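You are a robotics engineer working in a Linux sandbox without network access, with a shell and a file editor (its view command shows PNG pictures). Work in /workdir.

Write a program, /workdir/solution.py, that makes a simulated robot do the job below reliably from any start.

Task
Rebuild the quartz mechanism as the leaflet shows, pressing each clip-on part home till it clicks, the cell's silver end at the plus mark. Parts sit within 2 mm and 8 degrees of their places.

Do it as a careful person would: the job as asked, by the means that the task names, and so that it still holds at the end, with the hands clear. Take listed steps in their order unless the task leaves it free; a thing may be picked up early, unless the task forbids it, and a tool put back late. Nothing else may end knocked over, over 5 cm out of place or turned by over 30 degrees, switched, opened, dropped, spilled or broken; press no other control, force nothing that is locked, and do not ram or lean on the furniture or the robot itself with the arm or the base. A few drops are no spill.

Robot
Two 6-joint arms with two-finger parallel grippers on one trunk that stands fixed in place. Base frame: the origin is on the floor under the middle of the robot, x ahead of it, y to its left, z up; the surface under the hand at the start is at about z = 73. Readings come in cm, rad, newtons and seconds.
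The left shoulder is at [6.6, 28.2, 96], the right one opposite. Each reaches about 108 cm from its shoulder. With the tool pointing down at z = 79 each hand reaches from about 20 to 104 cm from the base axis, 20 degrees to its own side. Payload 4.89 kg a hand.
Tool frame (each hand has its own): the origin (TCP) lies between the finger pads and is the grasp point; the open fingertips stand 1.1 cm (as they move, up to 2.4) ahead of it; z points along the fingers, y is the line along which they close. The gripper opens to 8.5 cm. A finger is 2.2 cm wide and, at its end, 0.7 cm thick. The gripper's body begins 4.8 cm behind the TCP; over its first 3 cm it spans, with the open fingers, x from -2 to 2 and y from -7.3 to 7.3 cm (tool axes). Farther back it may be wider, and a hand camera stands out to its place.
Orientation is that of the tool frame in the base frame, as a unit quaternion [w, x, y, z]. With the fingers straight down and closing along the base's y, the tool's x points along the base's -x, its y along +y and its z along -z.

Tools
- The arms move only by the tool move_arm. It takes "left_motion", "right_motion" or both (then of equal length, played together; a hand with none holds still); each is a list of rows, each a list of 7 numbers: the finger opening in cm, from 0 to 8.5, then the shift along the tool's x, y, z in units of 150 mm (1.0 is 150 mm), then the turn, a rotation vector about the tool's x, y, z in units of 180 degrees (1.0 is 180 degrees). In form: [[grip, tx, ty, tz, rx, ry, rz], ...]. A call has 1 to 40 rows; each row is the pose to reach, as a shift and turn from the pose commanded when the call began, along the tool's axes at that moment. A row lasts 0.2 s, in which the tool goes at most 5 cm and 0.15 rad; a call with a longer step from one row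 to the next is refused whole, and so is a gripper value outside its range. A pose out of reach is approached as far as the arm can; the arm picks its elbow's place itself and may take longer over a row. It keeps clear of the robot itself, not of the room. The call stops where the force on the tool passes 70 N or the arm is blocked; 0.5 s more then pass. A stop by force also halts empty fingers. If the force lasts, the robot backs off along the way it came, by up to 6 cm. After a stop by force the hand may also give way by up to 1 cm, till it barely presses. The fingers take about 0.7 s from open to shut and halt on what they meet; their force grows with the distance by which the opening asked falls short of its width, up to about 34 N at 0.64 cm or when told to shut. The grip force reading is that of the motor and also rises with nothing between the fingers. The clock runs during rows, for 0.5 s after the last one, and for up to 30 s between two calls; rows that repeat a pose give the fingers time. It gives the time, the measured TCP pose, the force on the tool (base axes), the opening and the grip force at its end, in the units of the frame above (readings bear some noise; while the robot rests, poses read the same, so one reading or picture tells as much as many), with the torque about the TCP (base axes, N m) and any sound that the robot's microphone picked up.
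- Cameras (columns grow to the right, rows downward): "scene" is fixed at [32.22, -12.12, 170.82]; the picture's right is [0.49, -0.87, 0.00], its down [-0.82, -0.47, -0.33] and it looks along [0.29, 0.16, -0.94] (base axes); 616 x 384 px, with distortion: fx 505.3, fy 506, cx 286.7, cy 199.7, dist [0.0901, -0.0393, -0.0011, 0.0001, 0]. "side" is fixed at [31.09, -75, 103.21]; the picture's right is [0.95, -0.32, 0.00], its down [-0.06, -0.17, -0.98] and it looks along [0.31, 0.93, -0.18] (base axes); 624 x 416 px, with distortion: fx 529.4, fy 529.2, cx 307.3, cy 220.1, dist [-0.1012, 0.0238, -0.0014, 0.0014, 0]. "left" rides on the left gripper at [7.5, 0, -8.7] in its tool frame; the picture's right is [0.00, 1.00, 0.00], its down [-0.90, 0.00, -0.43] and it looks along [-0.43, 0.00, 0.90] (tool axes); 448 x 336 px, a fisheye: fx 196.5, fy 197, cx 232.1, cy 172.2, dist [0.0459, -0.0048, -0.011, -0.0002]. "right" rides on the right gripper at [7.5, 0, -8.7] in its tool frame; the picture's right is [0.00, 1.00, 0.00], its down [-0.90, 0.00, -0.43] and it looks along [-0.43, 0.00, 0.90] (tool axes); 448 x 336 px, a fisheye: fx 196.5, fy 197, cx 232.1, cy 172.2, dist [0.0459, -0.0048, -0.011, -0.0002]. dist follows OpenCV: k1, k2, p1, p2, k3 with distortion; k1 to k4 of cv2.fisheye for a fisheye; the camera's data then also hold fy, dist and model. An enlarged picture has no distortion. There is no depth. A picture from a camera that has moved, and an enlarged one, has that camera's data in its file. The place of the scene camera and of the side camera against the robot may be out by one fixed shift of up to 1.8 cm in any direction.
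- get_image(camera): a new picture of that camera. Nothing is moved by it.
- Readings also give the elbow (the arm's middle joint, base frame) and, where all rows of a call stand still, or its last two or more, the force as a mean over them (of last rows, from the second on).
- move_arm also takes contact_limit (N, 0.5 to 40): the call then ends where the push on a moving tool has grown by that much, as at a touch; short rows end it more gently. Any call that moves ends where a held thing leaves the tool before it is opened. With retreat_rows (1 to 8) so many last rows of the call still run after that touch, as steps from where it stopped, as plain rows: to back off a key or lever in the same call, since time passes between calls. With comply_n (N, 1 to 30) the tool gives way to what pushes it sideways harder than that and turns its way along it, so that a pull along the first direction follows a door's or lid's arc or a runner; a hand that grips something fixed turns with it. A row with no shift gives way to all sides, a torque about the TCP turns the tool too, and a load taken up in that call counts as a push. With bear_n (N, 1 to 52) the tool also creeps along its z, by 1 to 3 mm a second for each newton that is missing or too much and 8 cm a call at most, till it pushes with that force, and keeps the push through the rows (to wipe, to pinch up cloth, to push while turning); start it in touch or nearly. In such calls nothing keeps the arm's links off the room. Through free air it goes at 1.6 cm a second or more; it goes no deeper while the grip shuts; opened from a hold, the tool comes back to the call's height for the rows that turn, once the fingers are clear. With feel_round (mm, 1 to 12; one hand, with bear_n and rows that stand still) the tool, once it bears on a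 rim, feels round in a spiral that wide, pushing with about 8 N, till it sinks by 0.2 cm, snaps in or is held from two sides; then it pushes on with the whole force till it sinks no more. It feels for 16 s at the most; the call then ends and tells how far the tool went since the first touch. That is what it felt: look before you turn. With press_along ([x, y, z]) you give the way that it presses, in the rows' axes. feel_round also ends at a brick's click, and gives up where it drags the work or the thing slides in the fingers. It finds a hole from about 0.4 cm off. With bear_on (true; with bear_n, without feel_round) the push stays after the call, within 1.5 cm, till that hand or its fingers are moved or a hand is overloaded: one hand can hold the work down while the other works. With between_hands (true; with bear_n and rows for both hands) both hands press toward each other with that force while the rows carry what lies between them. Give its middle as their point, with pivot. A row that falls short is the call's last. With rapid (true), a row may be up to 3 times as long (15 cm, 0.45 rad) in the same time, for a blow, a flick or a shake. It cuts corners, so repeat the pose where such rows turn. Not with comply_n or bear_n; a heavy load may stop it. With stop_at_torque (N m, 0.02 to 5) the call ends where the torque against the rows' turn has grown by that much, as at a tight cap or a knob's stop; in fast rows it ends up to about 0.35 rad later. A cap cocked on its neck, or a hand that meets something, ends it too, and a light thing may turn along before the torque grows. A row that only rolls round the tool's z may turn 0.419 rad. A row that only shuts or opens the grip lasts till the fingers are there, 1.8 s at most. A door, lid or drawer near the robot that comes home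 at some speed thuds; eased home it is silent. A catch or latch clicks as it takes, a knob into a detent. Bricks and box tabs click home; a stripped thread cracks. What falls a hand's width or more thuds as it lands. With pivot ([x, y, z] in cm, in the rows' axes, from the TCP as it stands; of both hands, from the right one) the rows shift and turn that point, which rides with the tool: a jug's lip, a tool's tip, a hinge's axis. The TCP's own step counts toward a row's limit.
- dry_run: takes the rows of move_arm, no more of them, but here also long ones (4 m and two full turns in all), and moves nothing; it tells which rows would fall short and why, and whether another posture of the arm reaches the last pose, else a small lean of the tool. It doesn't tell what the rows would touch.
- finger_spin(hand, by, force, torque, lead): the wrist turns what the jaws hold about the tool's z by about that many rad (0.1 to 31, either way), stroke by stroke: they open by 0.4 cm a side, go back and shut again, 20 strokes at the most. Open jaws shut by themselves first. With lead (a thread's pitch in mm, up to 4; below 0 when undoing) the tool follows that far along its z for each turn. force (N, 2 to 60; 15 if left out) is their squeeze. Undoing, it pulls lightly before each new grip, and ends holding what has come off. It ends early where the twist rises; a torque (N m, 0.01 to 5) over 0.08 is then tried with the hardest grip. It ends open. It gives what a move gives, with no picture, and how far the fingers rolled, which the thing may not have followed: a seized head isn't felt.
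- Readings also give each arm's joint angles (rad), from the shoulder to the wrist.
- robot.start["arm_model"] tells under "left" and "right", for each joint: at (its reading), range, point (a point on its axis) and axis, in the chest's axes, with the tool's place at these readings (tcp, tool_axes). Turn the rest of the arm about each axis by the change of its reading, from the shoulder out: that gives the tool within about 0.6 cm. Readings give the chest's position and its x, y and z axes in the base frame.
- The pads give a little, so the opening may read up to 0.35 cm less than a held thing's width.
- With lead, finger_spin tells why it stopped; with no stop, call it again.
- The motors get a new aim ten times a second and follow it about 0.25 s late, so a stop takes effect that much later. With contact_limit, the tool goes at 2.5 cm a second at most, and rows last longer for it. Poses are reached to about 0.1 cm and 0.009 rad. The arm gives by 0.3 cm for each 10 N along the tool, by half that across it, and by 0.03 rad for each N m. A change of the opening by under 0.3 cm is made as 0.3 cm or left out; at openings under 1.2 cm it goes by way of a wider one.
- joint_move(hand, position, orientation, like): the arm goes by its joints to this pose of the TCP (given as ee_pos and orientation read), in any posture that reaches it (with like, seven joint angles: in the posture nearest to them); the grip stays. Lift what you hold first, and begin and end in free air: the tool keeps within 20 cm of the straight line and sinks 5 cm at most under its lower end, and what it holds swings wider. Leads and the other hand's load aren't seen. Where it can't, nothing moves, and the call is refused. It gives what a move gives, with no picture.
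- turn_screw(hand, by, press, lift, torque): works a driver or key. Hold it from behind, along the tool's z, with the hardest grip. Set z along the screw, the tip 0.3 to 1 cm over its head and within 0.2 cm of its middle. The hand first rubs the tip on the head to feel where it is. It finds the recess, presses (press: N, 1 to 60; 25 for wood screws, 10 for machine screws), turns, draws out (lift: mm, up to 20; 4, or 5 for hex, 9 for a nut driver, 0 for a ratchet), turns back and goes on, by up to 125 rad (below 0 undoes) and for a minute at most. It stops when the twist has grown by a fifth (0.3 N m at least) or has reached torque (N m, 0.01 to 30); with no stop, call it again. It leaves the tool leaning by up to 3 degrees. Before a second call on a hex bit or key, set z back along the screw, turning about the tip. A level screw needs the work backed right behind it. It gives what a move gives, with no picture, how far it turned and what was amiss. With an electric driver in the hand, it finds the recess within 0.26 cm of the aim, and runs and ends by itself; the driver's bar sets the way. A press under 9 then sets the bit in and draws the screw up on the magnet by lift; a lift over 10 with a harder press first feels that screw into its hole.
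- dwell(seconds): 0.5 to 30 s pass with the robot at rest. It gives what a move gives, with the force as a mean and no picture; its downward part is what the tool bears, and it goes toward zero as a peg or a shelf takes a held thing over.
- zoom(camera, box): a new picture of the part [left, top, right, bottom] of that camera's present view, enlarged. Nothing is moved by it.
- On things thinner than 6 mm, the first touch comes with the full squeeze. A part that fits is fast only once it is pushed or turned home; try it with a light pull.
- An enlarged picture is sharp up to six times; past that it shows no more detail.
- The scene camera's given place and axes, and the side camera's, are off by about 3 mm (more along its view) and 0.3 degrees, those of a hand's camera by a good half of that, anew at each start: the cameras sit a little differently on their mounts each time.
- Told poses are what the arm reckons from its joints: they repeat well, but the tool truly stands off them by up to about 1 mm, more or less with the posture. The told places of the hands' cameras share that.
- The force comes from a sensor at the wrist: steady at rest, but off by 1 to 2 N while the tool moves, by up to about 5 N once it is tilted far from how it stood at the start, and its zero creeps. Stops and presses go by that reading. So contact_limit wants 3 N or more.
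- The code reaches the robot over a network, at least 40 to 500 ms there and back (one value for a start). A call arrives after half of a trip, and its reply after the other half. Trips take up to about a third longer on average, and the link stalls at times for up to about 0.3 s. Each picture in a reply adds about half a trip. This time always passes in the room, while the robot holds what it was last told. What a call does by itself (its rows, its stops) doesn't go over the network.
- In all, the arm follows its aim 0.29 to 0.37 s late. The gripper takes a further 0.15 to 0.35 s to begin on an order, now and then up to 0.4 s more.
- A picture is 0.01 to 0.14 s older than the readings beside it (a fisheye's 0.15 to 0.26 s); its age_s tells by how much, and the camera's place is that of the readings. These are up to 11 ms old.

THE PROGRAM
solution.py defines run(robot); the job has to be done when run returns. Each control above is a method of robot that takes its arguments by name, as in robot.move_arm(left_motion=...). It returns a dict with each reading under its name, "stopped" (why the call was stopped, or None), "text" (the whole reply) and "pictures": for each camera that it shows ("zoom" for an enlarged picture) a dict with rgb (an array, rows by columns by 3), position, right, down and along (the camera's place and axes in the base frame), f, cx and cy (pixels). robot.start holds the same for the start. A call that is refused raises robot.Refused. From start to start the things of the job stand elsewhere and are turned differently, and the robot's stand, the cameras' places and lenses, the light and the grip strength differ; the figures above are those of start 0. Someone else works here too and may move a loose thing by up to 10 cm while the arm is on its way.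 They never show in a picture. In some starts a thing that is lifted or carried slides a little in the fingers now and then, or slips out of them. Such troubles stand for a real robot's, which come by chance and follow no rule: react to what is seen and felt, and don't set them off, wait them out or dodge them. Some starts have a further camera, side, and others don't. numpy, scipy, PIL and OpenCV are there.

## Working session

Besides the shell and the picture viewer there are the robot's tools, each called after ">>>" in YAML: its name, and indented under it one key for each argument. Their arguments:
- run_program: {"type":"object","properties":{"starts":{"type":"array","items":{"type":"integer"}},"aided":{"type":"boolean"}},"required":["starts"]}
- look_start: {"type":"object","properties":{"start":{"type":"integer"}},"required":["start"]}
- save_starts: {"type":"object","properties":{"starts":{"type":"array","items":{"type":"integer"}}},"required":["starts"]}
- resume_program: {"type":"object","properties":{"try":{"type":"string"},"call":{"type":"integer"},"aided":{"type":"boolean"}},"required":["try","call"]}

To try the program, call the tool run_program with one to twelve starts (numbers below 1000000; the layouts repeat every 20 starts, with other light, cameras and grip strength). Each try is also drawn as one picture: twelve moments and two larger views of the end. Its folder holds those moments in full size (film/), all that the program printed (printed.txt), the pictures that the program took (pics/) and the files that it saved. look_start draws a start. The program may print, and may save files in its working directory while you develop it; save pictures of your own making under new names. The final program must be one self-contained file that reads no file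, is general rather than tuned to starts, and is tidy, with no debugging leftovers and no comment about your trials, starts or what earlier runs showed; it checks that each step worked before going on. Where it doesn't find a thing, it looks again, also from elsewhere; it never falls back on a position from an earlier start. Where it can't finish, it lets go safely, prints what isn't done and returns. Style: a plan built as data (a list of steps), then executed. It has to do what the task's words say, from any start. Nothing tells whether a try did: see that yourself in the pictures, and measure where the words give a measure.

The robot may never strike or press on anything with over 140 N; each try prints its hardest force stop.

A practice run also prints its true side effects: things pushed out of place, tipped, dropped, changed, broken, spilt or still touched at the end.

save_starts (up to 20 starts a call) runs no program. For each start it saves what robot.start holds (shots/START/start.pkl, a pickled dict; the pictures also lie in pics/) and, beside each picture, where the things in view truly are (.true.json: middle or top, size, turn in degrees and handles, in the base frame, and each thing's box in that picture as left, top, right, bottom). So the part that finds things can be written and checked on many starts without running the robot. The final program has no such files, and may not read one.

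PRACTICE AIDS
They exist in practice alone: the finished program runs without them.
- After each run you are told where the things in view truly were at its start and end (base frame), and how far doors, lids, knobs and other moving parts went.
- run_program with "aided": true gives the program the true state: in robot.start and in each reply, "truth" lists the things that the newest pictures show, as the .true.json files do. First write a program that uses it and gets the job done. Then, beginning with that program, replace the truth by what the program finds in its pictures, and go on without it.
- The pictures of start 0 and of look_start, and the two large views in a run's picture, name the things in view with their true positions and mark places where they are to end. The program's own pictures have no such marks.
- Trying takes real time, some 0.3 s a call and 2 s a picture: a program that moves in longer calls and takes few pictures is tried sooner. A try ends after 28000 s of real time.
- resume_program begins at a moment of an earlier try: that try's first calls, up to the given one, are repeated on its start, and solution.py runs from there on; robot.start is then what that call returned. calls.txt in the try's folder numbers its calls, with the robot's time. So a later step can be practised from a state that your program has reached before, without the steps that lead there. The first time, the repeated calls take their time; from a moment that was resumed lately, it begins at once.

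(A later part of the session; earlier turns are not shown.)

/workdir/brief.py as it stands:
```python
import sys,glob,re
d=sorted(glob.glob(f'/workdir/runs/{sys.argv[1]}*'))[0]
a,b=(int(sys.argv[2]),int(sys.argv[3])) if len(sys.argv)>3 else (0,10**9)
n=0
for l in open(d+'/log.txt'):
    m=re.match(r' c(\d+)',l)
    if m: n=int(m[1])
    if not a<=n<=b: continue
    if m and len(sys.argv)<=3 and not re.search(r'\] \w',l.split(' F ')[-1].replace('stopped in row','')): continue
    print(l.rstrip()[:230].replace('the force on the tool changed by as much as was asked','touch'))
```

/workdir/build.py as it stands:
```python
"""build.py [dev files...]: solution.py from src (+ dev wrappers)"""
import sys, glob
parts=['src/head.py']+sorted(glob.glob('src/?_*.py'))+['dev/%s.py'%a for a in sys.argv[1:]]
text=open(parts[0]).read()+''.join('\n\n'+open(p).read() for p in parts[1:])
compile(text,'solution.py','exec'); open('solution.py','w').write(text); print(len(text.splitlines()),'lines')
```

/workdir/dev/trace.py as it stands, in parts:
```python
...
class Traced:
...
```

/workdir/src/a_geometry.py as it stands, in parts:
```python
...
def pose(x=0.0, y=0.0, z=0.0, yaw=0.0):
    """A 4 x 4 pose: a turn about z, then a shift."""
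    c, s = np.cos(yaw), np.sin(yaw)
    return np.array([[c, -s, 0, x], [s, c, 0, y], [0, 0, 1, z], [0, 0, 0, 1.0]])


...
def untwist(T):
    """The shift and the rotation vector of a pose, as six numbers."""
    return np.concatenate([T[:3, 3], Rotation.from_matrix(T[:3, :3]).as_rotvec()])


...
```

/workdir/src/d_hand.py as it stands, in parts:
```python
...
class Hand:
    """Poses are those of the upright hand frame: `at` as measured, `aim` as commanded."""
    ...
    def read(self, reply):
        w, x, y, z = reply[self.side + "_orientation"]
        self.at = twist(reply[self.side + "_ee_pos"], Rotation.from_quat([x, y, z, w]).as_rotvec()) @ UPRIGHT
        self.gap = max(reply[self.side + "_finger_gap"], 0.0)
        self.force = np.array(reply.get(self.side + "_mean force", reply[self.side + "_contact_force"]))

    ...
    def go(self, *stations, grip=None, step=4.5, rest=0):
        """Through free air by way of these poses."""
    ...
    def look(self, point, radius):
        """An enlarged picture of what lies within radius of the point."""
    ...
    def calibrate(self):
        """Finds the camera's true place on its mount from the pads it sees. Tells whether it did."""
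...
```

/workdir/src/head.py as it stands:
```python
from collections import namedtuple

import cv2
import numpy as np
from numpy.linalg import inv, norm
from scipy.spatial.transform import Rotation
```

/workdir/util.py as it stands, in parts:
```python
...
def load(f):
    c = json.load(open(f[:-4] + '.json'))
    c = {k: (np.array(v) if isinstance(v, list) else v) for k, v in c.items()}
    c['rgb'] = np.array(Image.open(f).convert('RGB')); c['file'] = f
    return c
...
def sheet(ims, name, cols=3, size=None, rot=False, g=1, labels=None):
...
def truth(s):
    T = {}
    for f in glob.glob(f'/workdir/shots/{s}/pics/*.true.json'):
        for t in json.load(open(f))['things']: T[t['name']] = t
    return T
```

View /workdir/v/a.png

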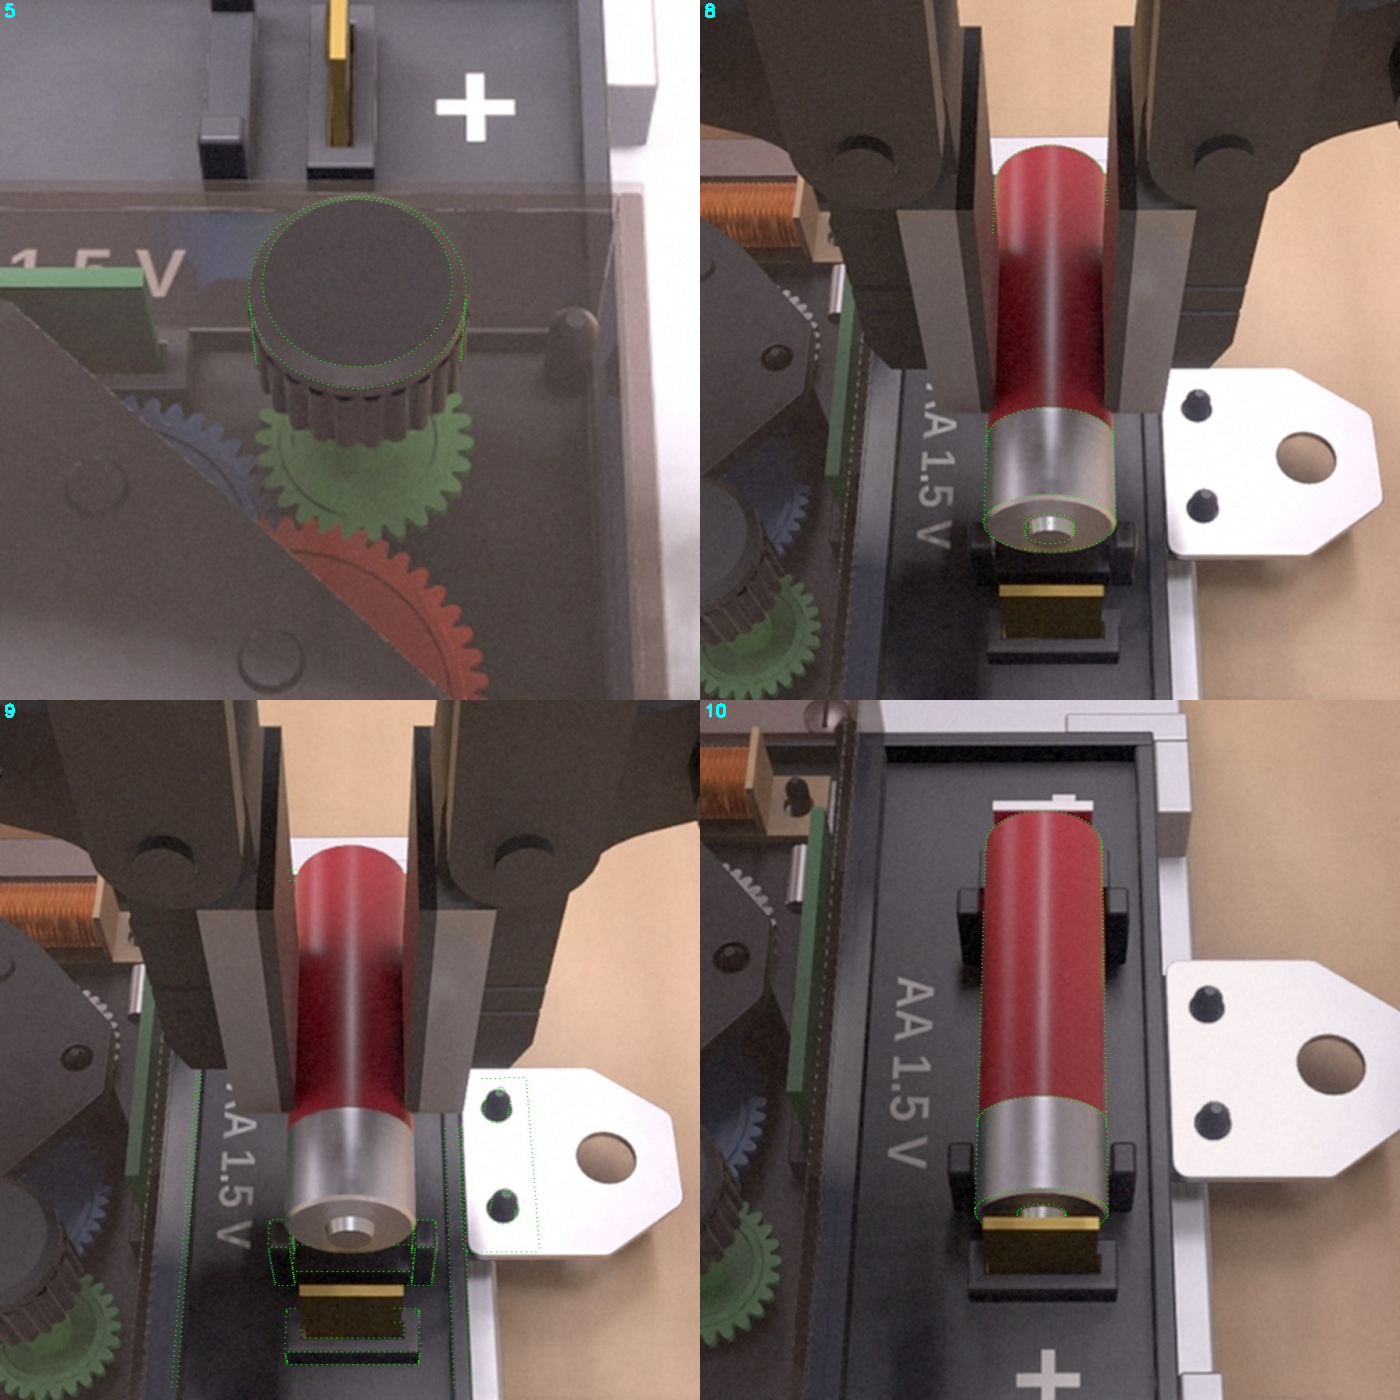

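```bash
cd /workdir; python3 brief.py 023 404 440 | cut -c1-170; head -c 1500 runs/023_start0/calls.txt; python3 - <<'E'
import pickle,numpy as np
exec(open('src/head.py').read()+open('src/a_geometry.py').read())
for k in (14,15,16):
    n,H,w,p,hs,cur=pickle.load(open(f'runs/023_start0/ck{k}.pkl','rb'))
    print(n,[ (s,untwist(inv(h['aim'])@h['at']).round(3)) for s,h in hs.items()])
for k in range(0,11):
    try: n,H,w,p,hs,cur=pickle.load(open(f'runs/015_start0/ck{k}.pkl','rb'))
    except Exception as e: continue
    print(n,[ (s,untwist(inv(h['aim'])@h['at']).round(3)) for s,h in hs.items()])
E
```

```text
 c405 t780 r n14 g3.00  -> [81.86, -17.41, 78.88] gap 2.99 gf 0.1 F [0.61, 0.35, 0.62]
   fit1 setting wheel pic[406] sup 0.64 at [ 81.691 -17.471  73.02 ] yaw -0.00 d [-0.009 -0.003  0.02 ] r [ 0. -0. -0.]
 c407 t783 r n1 g2.50  -> [81.82, -17.32, 77.12] gap 2.48 gf 0.0 F [0.3, 0.5, 1.3]
 c408 t786 r n9 g2.50  -> [81.8, -17.33, 77.1] gap 2.48 gf 0.0 F [0.7, 0.5, 1.1]
 c409 t789 r n9 g2.50  -> [81.8, -17.33, 77.12] gap 2.48 gf 0.1 F [0.6, 0.9, 1.6]
 c410 t791 r n4 g2.50 {'contact_limit': 3} -> [81.84, -17.33, 75.9] gap 2.48 gf 0.0 F [0.2, 0.4, 0.7]
grasp miss False [-0.149 -0.141  0.004]
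 c411 t793 r n2 g0.00  -> [81.85, -17.33, 75.91] gap 1.5 gf 33.8 F [0.14, 0.37, 0.82]
 c412 t795 r n5 g0.00  -> [81.84, -17.36, 78.4] gap 1.5 gf 33.7 F [0.37, 0.32, 0.52]
   fit2 setting wheel pic[413] sup 0.61 at [ 81.714 -17.369  75.518] yaw -0.03 d [-0.002 -0.005  0.008] r [ 0.   0.5 -0. ]
in hand [ 0.103  0.008 -2.883] 1.0
 c414 t799 r n13 g0.00  -> [63.96, 4.87, 81.43] gap 1.5 gf 34.1 F [0.7, 0.77, 0.28]
   fit3 setting wheel pic[416] sup 0.54 at [63.756  4.871 78.543] yaw -0.09 d [ 0.026 -0.008 -0.009] r [ 0.  -1.  -0.1]
in hand [ 0.129  0.01  -2.891] 0.0
   fit4 housing pic[415, 416] sup 0.78 at [64.097  7.776 74.433] yaw -89.94 d [-0.042  0.003 -0.047] r [ 0.  -0.   0.1]
 c417 t802 r n1 g0.00  -> [64.02, 4.94, 81.11] gap 1.5 gf 33.9 F [0.5, 0.9, 0.2]
 c418 t805 r n9 g0.00  -> [63.94, 4.87, 81.09] gap 1.5 gf 33.8 F [0.3, 0.4, 0.7]
 c419 t808 r n9 g0.00  -> [63.95, 4.96, 81.1] gap 1.5 gf 34.2 F [0.6, 1.3, 1.0]
 c420 t811 r n9 g0.00  -> [63.94, 4.91, 81.1] gap 1.5 gf 33.8 F [0.9, 0.8, 0.5]
 c421 t813 r n2 g0.00  -> [63.92, 4.94, 81.02] gap 1.5 gf 34.0 F [0.5, 0.7, 1.0]
step 0.9 [-0.065  0.006  1.077] [0.5 0.7 1. ] [-0.08  -0.054 -0.   ] []
 c422 t814 r n2 g0.00  -> [63.83, 4.89, 81.0] gap 1.5 gf 33.5 F [1.0, 0.4, 0.4]
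step 0.9 [-0.015 -0.084  1.057] [1.  0.4 0.4] [-0.102 -0.092 -0.   ] []
 c423 t816 r n2 g0.00  -> [63.99, 4.84, 80.91] gap 1.5 gf 34.2 F [0.5, 1.1, 0.5]
step 0.78 [0.035 0.075 0.967] [0.5 1.1 0.5] [-0.06  -0.094 -0.   ] []
 c424 t817 r n2 g0.00  -> [63.88, 4.85, 80.71] gap 1.5 gf 33.5 F [0.3, 0.7, 0.4]
step 0.63 [ 0.025 -0.035  0.767] [0.3 0.7 0.4] [-0.13  -0.062 -0.   ] []
 c425 t819 r n2 g0.00  -> [63.85, 4.91, 80.55] gap 1.5 gf 34.0 F [0.6, 0.7, 1.4]
step 0.48 [-0.035 -0.064  0.607] [0.6 0.7 1.4] [-0.124 -0.037 -0.   ] []
 c426 t820 r n2 g0.00  -> [63.82, 4.91, 80.47] gap 1.5 gf 33.8 F [0.3, 0.4, 0.7]
step 0.33 [-0.035 -0.094  0.527] [0.3 0.4 0.7] [-0.096 -0.054 -0.   ] []
 c427 t822 r n2 g0.00  -> [63.91, 4.9, 80.31] gap 1.5 gf 34.4 F [-1.8, 0.6, 1.8]
step 0.18 [-0.025 -0.004  0.367] [-1.8  0.6  1.8] [-0.047 -0.07  -0.   ] []
 c428 t824 r n4 g0.00  -> [63.91, 4.88, 80.1] gap 1.5 gf 34.5 F [-0.75, 0.5, 1.29]
down [-0.005 -0.004  0.157] [-0.75  0.5   1.29] []
 c429 t826 r n3 g0.00  -> [63.9, 4.88, 80.09] gap 1.5 gf 33.5 F [-1.14, -0.06, 4.74]
press 0.2 [-0.005 -0.014  0.147] [-1.14 -0.06  4.74] []
 c430 t828 r n3 g0.00  -> [63.9, 4.89, 80.08] gap 1.5 gf 34.0 F [-2.19, -0.76, 8.99]
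press 0.4 [-0.015 -0.014  0.137] [-2.19 -0.76  8.99] []
 c431 t829 r n3 g0.00  -> [63.9, 4.9, 80.07] gap 1.5 gf 33.7 F [-3.29, -1.35, 12.99]
press 0.6 [-0.024 -0.009  0.126] [-3.29 -1.35 12.99] []
 c432 t831 r n3 g0.00  -> [63.87, 4.9, 79.98] gap 1.5 gf 33.4 F [-2.73, -1.31, 14.84] heard: snap
press 0.8 [-0.03  -0.033  0.036] [-2.73 -1.31 14.84] ['heard: snap']
 c433 t832 r n2 g0.00  -> [63.9, 4.8, 80.02] gap 1.5 gf 34.1 F [-1.0, 1.0, -0.6]
 c434 t834 r n2 g1.85  -> [63.89, 4.8, 80.13] gap 1.84 gf 0.1 F [-0.53, 0.5, 0.16]
 c435 t836 r n2 g1.85  -> [63.89, 4.8, 80.68] gap 1.84 gf 0.1 F [0.2, 0.6, 0.6]
 c436 t838 r n4 g1.85  -> [63.91, 4.83, 83.16] gap 1.84 gf 0.1 F [0.45, 0.82, 0.63]
 c438 t841 r n5 g8.50  -> [63.91, 4.83, 83.15] gap 8.53 gf 0.0 F [0.5, 1.05, 0.55]
   fit5 setting wheel pic[439] sup 0.62 at [63.74   4.812 77.046] yaw -89.94 d [-0.001  0.013 -0.007] r [-0.  0. -0.]
SEATED setting wheel [ 0.064 -0.023 -0.007 -0.001  0.    -0.   ]
===== red cell 439
 c440 t848 r n24 g3.00  -> [42.06, 5.9, 79.16] gap 2.99 gf 0.0 F [0.71, 0.73, 0.55]
   fit6 red cell pic[441] sup 0.73 at [41.998  6.083 72.996] yaw -36.43 d [-0.013  0.017 -0.004] r [-0.  -0.  -0.4]
1 2.1 s move_arm
2 2.6 s zoom
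3 5.3 s move_arm
4 7.5 s move_arm
5 8.0 s zoom
6 10.3 s move_arm
7 14.8 s move_arm
8 15.3 s zoom
9 17.6 s move_arm
10 19.6 s move_arm
11 21.5 s move_arm
12 23.7 s move_arm
13 24.1 s zoom
14 27.9 s move_arm
15 28.4 s zoom
16 29.1 s zoom
17 31.4 s move_arm
18 32.7 s move_arm
19 35.7 s move_arm
20 38.6 s move_arm
21 41.6 s move_arm
22 44.5 s move_arm
23 47.5 s move_arm
24 50.4 s move_arm
25 52.0 s move_arm
26 53.7 s move_arm
27 55.3 s move_arm
28 57.2 s move_arm
29 57.6 s zoom
30 60.4 s move_arm
31 60.9 s zoom
32 64.0 s move_arm
33 64.5 s zoom
34 66.8 s move_arm
35 69.8 s move_arm
36 72.7 s move_arm
37 74.7 s move_arm
38 76.6 s move_arm
39 78.8 s move_arm
40 79.2 s zoom
41 82.9 s move_arm
42 83.3 s zoom
43 84.0 s zoom
44 87.5 s move_arm
45 90.4 s move_arm
46 93.4 s move_arm
47 94.9 s move_arm
48 96.3 s move_arm
49 99.2 s move_arm
50 101.8 s move_arm
51 103.2 s move_arm
52 105.3 s move_arm
53 106.9 s move_arm
54 108.8 s move_arm
55 109.3 s zoom
56 112.1 s move_arm
57 112.5 s zoom
58 116.0 s move_arm
59 116.5 s zoom
60 118.8 s move_arm
61 121.8 s move_arm
62 123.7 s move_arm
63 125.7 s move_arm
64 127.8 s move_arm
65 128.3 s zoom
66 131.9 s move_arm
67 132.4 s zoom
68 133.1 s zoom
69 134.8 s move_arm
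70 137.8 s move_arm
71 140.7 s move_arm
72 143.7 s move_arm
73 146.6 s move_arm
74 149.6 s move_arm
75 151.7 s move_arm
76 153.4 s move_arm
77 155.2 s move_arm
78 156.9 s move_arm
79 158.5 s move_arm
80 160.4 s move_arm
81 162.0 s move_arm
82 163.9 s move404 [('right', array([-0.072, -0.044,  0.128, -0.001, -0.003,  0.005])), ('left', array([-0.01 , -0.07 , -0.12 ,  0.006,  0.004, -0.002]))]
439 [('right', array([-0.116, -0.037,  0.105, -0.004, -0.009,  0.005])), ('left', array([-0.01 , -0.07 , -0.12 ,  0.006,  0.004, -0.002]))]
477 [('right', array([-0.075,  0.084,  0.125, -0.002, -0.   ,  0.003])), ('left', array([-0.01 , -0.07 , -0.12 ,  0.006,  0.004, -0.002]))]
101 [('right', array([ 0.031,  0.035,  0.059, -0.004,  0.   , -0.001])), ('left', array([ 0.03 , -0.01 , -0.02 ,  0.004,  0.002,  0.   ]))]
137 [('right', array([-0.06 ,  0.09 , -0.019,  0.006,  0.003,  0.   ])), ('left', array([ 0.03 , -0.01 , -0.02 ,  0.004,  0.002,  0.   ]))]
161 [('right', array([-0.   , -0.   , -0.01 , -0.002, -0.001,  0.   ])), ('left', array([ 0.03 , -0.01 , -0.02 ,  0.004,  0.002,  0.   ]))]
181 [('right', array([-0.03 , -0.11 ,  0.17 , -0.002, -0.002,  0.   ])), ('left', array([ 0.031, -0.025, -0.07 , -0.   , -0.   ,  0.   ]))]
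202 [('right', array([-0.03 , -0.11 ,  0.17 , -0.002, -0.002,  0.   ])), ('left', array([0.011, 0.017, 0.01 , 0.   , 0.   , 0.   ]))]
224 [('right', array([-0.03 , -0.11 ,  0.17 , -0.002, -0.002,  0.   ])), ('left', array([-0.008,  0.12 , -0.07 ,  0.   ,  0.   , -0.   ]))]
246 [('right', array([-0.03 , -0.11 ,  0.17 , -0.002, -0.002,  0.   ])), ('left', array([ 0.017, -0.01 , -0.08 ,  0.   ,  0.   ,  0.   ]))]
```

```bash
cd /workdir; python3 - <<'E'
from util import *
import pickle
ims=[]
for s in (0,3,7,12): 
    for c in ('right','left'): ims.append(np.array(Image.open(f'shots/{s}/pics/000_{c}.png').convert('RGB')))
sheet(ims,'a',4,(448,336),rot=True)
for s in range(20):
    T=truth(s); st=pickle.load(open(f'shots/{s}/start.pkl','rb'))
    h=T['movement case']; l=T.get('leaflet')
    print(s,'H',h['middle'],h['turn_deg'] if 'turn_deg' in h else {k:v for k,v in h.items() if k not in('box','name','middle')}, 'L',l and {k:v for k,v in l.items() if k not in('box','name')}, st['left_ee_pos'], st['right_ee_pos'])
E
```

```text
Traceback (most recent call last):
  File "<stdin>", line 9, in <module>
KeyError: 'movement case'
```

View /workdir/v/a.png

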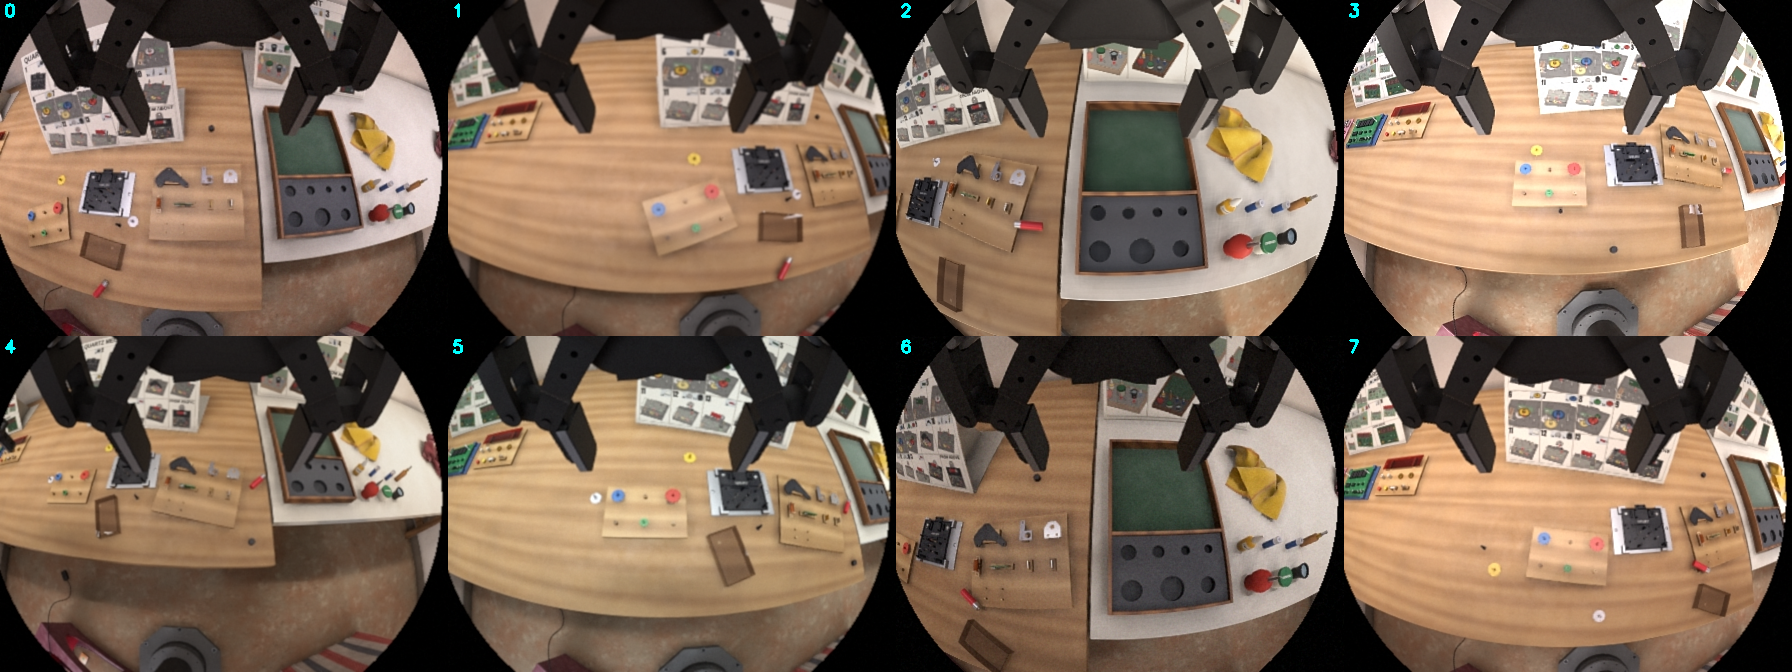

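```bash
cd /workdir; python3 - <<'E'
from util import *
import pickle
T=truth(0); print({k:{a:b for a,b in v.items() if a not in('name','box')} for k,v in T.items() if k in('leaflet','parts board','wheel board','movement case','rotor','smoky cover')}); print(list(T))
names=set()
for s in range(20):
    T=truth(s); names|=set(T); st=pickle.load(open(f'shots/{s}/start.pkl','rb'))
    def f(n):
        if n not in T: return '-'
        t=T[n]; m=t.get('middle',t.get('top')); return '(%.0f,%.0f'%(m[0],m[1])+(',%.0f°)'%t['turn'] if 'turn' in t else ')')
    print(s,*[n[:3]+f(n) for n in ('movement case','leaflet','parts board','wheel board','stator plate','rotor','white gear','yellow gear','smoky cover','setting wheel','red cell')], np.round(st['left_ee_pos']), np.round(st['right_ee_pos']))
print(names)
E
```

```text
{'rotor': {'centre': [56.8, 2.9, 73.9], 'size': [0.9, 0.9, 1.9], 'yaw': -164.0, 'tilt': 0, 'foot_top_z': [73.0, 74.9]}, 'smoky cover': {'centre': [50.6, 6.2, 74.1], 'size': [10.1, 5.9, 2.2], 'yaw': -99.0, 'tilt': 0, 'foot_top_z': [73.0, 75.2]}}
['stator plate', 'copper coil', 'rotor', 'white gear', 'yellow gear', 'blue gear', 'red gear', 'green gear', 'circuit card', 'bridge plate', 'gold contact', 'silver contact', 'smoky cover', 'setting wheel', 'hanger plate', 'red cell']Traceback (most recent call last):
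  File "<stdin>", line 10, in <module>
  File "<stdin>", line 9, in f
TypeError: 'NoneType' object is not subscriptable
```

```bash
cd /workdir; python3 - <<'E'
from util import *
import pickle
names=set()
for s in range(20):
    T=truth(s); names|=set(T); st=pickle.load(open(f'shots/{s}/start.pkl','rb'))
    def f(n):
        if n not in T: return '-'
        t=T[n]; m=t['centre']; return '(%.0f,%.0f,%.0f°)'%(m[0],m[1],t['yaw']) if n in('movement case','leaflet','parts board','wheel board','stator plate','smoky cover','red cell') else '(%.0f,%.0f)'%(m[0],m[1])
    print(s,*[n[:3]+f(n) for n in ('movement case','leaflet','parts board','wheel board','stator plate','rotor','white gear','yellow gear','smoky cover','setting wheel','red cell') if n in T], np.round(st['left_ee_pos']), np.round(st['right_ee_pos']))
print(names)
E
```

```text
0 sta(68,-17,-89°) rot(57,3) whi(58,-0) yel(67,24) smo(51,6,-99°) set(82,-18) red(42,6,-36°) [ 55.  31. 103.] [ 60. -19. 106.]
1 sta(59,-20,-83°) rot(35,-2) whi(38,17) yel(58,19) smo(42,38,173°) set(37,-27) red(36,-10,-31°) [ 70.  33. 105.] [ 65. -26. 105.]
2 sta(53,-21,-89°) rot(45,-4) whi(37,10) yel(61,27) smo(35,-2,-90°) set(60,-8) red(34,-21,-44°) [ 54.  16. 102.] [ 64. -32. 103.]
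3 sta(72,-20,-101°) rot(53,21) whi(75,3) yel(68,27) smo(48,-10,177°) set(44,10) red(62,-28,91°) [ 52.  21. 107.] [ 65. -42.  98.]
4 sta(57,-17,-83°) rot(62,10) whi(64,20) yel(32,10) smo(39,21,-54°) set(39,-0) red(35,-17,45°) [ 54.  29. 108.] [ 55. -11. 101.]
5 sta(78,-17,-93°) rot(78,24) whi(67,-1) yel(72,34) smo(59,13,137°) set(59,4) red(64,-15,11°) [ 66.  37. 103.] [ 63. -27. 106.]
6 sta(65,-18,-87°) rot(74,1) whi(59,40) yel(70,18) smo(52,21,157°) set(75,-17) red(47,-6,124°) [ 66.  40. 108.] [ 53. -19. 107.]
7 sta(73,-19,-102°) rot(66,0) whi(73,34) yel(83,14) smo(60,7,17°) set(55,-28) red(70,-30,-46°) [ 62.  20. 101.] [ 52. -20. 107.]
8 sta(67,-17,-85°) rot(54,1) whi(51,34) yel(44,4) smo(45,-22,66°) set(75,-4) red(55,-17,76°) [ 52.  20. 106.] [ 55. -29. 107.]
9 sta(57,-11,-88°) rot(64,17) whi(39,4) yel(66,24) smo(40,19,20°) set(43,-2) red(44,9,-173°) [ 61.  34. 105.] [55. -9. 98.]
10 sta(77,-26,-87°) rot(79,-9) whi(69,-11) yel(77,14) smo(52,-19,-84°) set(60,-10) red(55,-31,131°) [ 54.  15. 105.] [ 58. -42. 104.]
11 sta(58,-20,-84°) rot(51,38) whi(62,7) yel(38,12) smo(64,30,-106°) set(43,-1) red(35,-19,-19°) [ 55.  25. 103.] [ 71. -32. 100.]
12 sta(68,-22,-83°) rot(60,38) whi(46,14) yel(55,36) smo(45,-14,64°) set(80,-21) red(54,-11,-119°) [ 59.  21. 106.] [ 66. -37.  99.]
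13 sta(73,-17,-97°) rot(65,18) whi(57,40) yel(52,17) smo(50,-19,-62°) set(57,13) red(67,-1,-177°) [ 52.  20. 102.] [ 62. -21. 107.]
14 sta(61,-13,-91°) rot(66,34) whi(46,36) yel(70,24) smo(41,8,142°) set(50,7) red(41,-7,-11°) [68. 39. 99.] [ 55. -12. 102.]
15 sta(60,-21,-88°) rot(42,-2) whi(36,5) yel(37,29) smo(40,9,97°) set(51,-32) red(49,-24,59°) [ 62.  24. 100.] [ 60. -34. 103.]
16 sta(77,-18,-95°) rot(59,31) whi(60,8) yel(53,21) smo(63,21,74°) set(88,-23) red(57,-5,176°) [ 59.  26. 100.] [ 59. -19.  99.]
17 sta(56,-31,-90°) rot(33,-4) whi(61,14) yel(39,22) smo(38,-9,-120°) set(61,-20) red(36,-27,28°) [ 54.  15. 106.] [ 62. -41.  98.]
18 sta(73,-23,-88°) rot(82,-4) whi(57,16) yel(80,15) smo(58,2,-129°) set(84,-17) red(54,-11,54°) [ 53.  19. 106.] [ 54. -29. 102.]
19 sta(61,-17,-101°) rot(38,18) whi(65,38) yel(47,29) smo(44,18,101°) set(39,-3) red(46,-18,109°) [ 56.  35. 104.] [ 54. -14. 102.]
{'yellow gear', 'rotor', 'silver contact', 'copper coil', 'setting wheel', 'red cell', 'green gear', 'circuit card', 'gold contact', 'hanger plate', 'stator plate', 'white gear', 'smoky cover', 'red gear', 'blue gear', 'bridge plate'}
```

```bash
cd /workdir; cat > dev/t6.py <<'E'
def run(robot):
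    robot = Traced(robot)
    hands = {s: Hand(robot, s) for s in ('right', 'left')}
    for s, h in hands.items():
        h.go(pose(*h.aim[:2, 3], 109, np.pi), pose(49.5, {'left': 24, 'right': -16}[s], 109, np.pi), grip=2.0, rest=3); print('CAL', h.calibrate(), h.mount[:3, 3])
    for x in (49.5, 72.5):
        for s, h in hands.items():
            y = {'left': 24, 'right': -16}[s]
            h.go(pose(x, y, 109, np.pi), grip=8.5, rest=4)
            for dx in (-12.5, 8.5):
                for dy in (-11.5, 11.5):
                    h.look(np.array([x + dx, y + dy, 73]), 13.5)
            h.look(np.array([x - 2, y, 73]), 27)
E
python3 build.py trace t6
```

```text
709 lines
```

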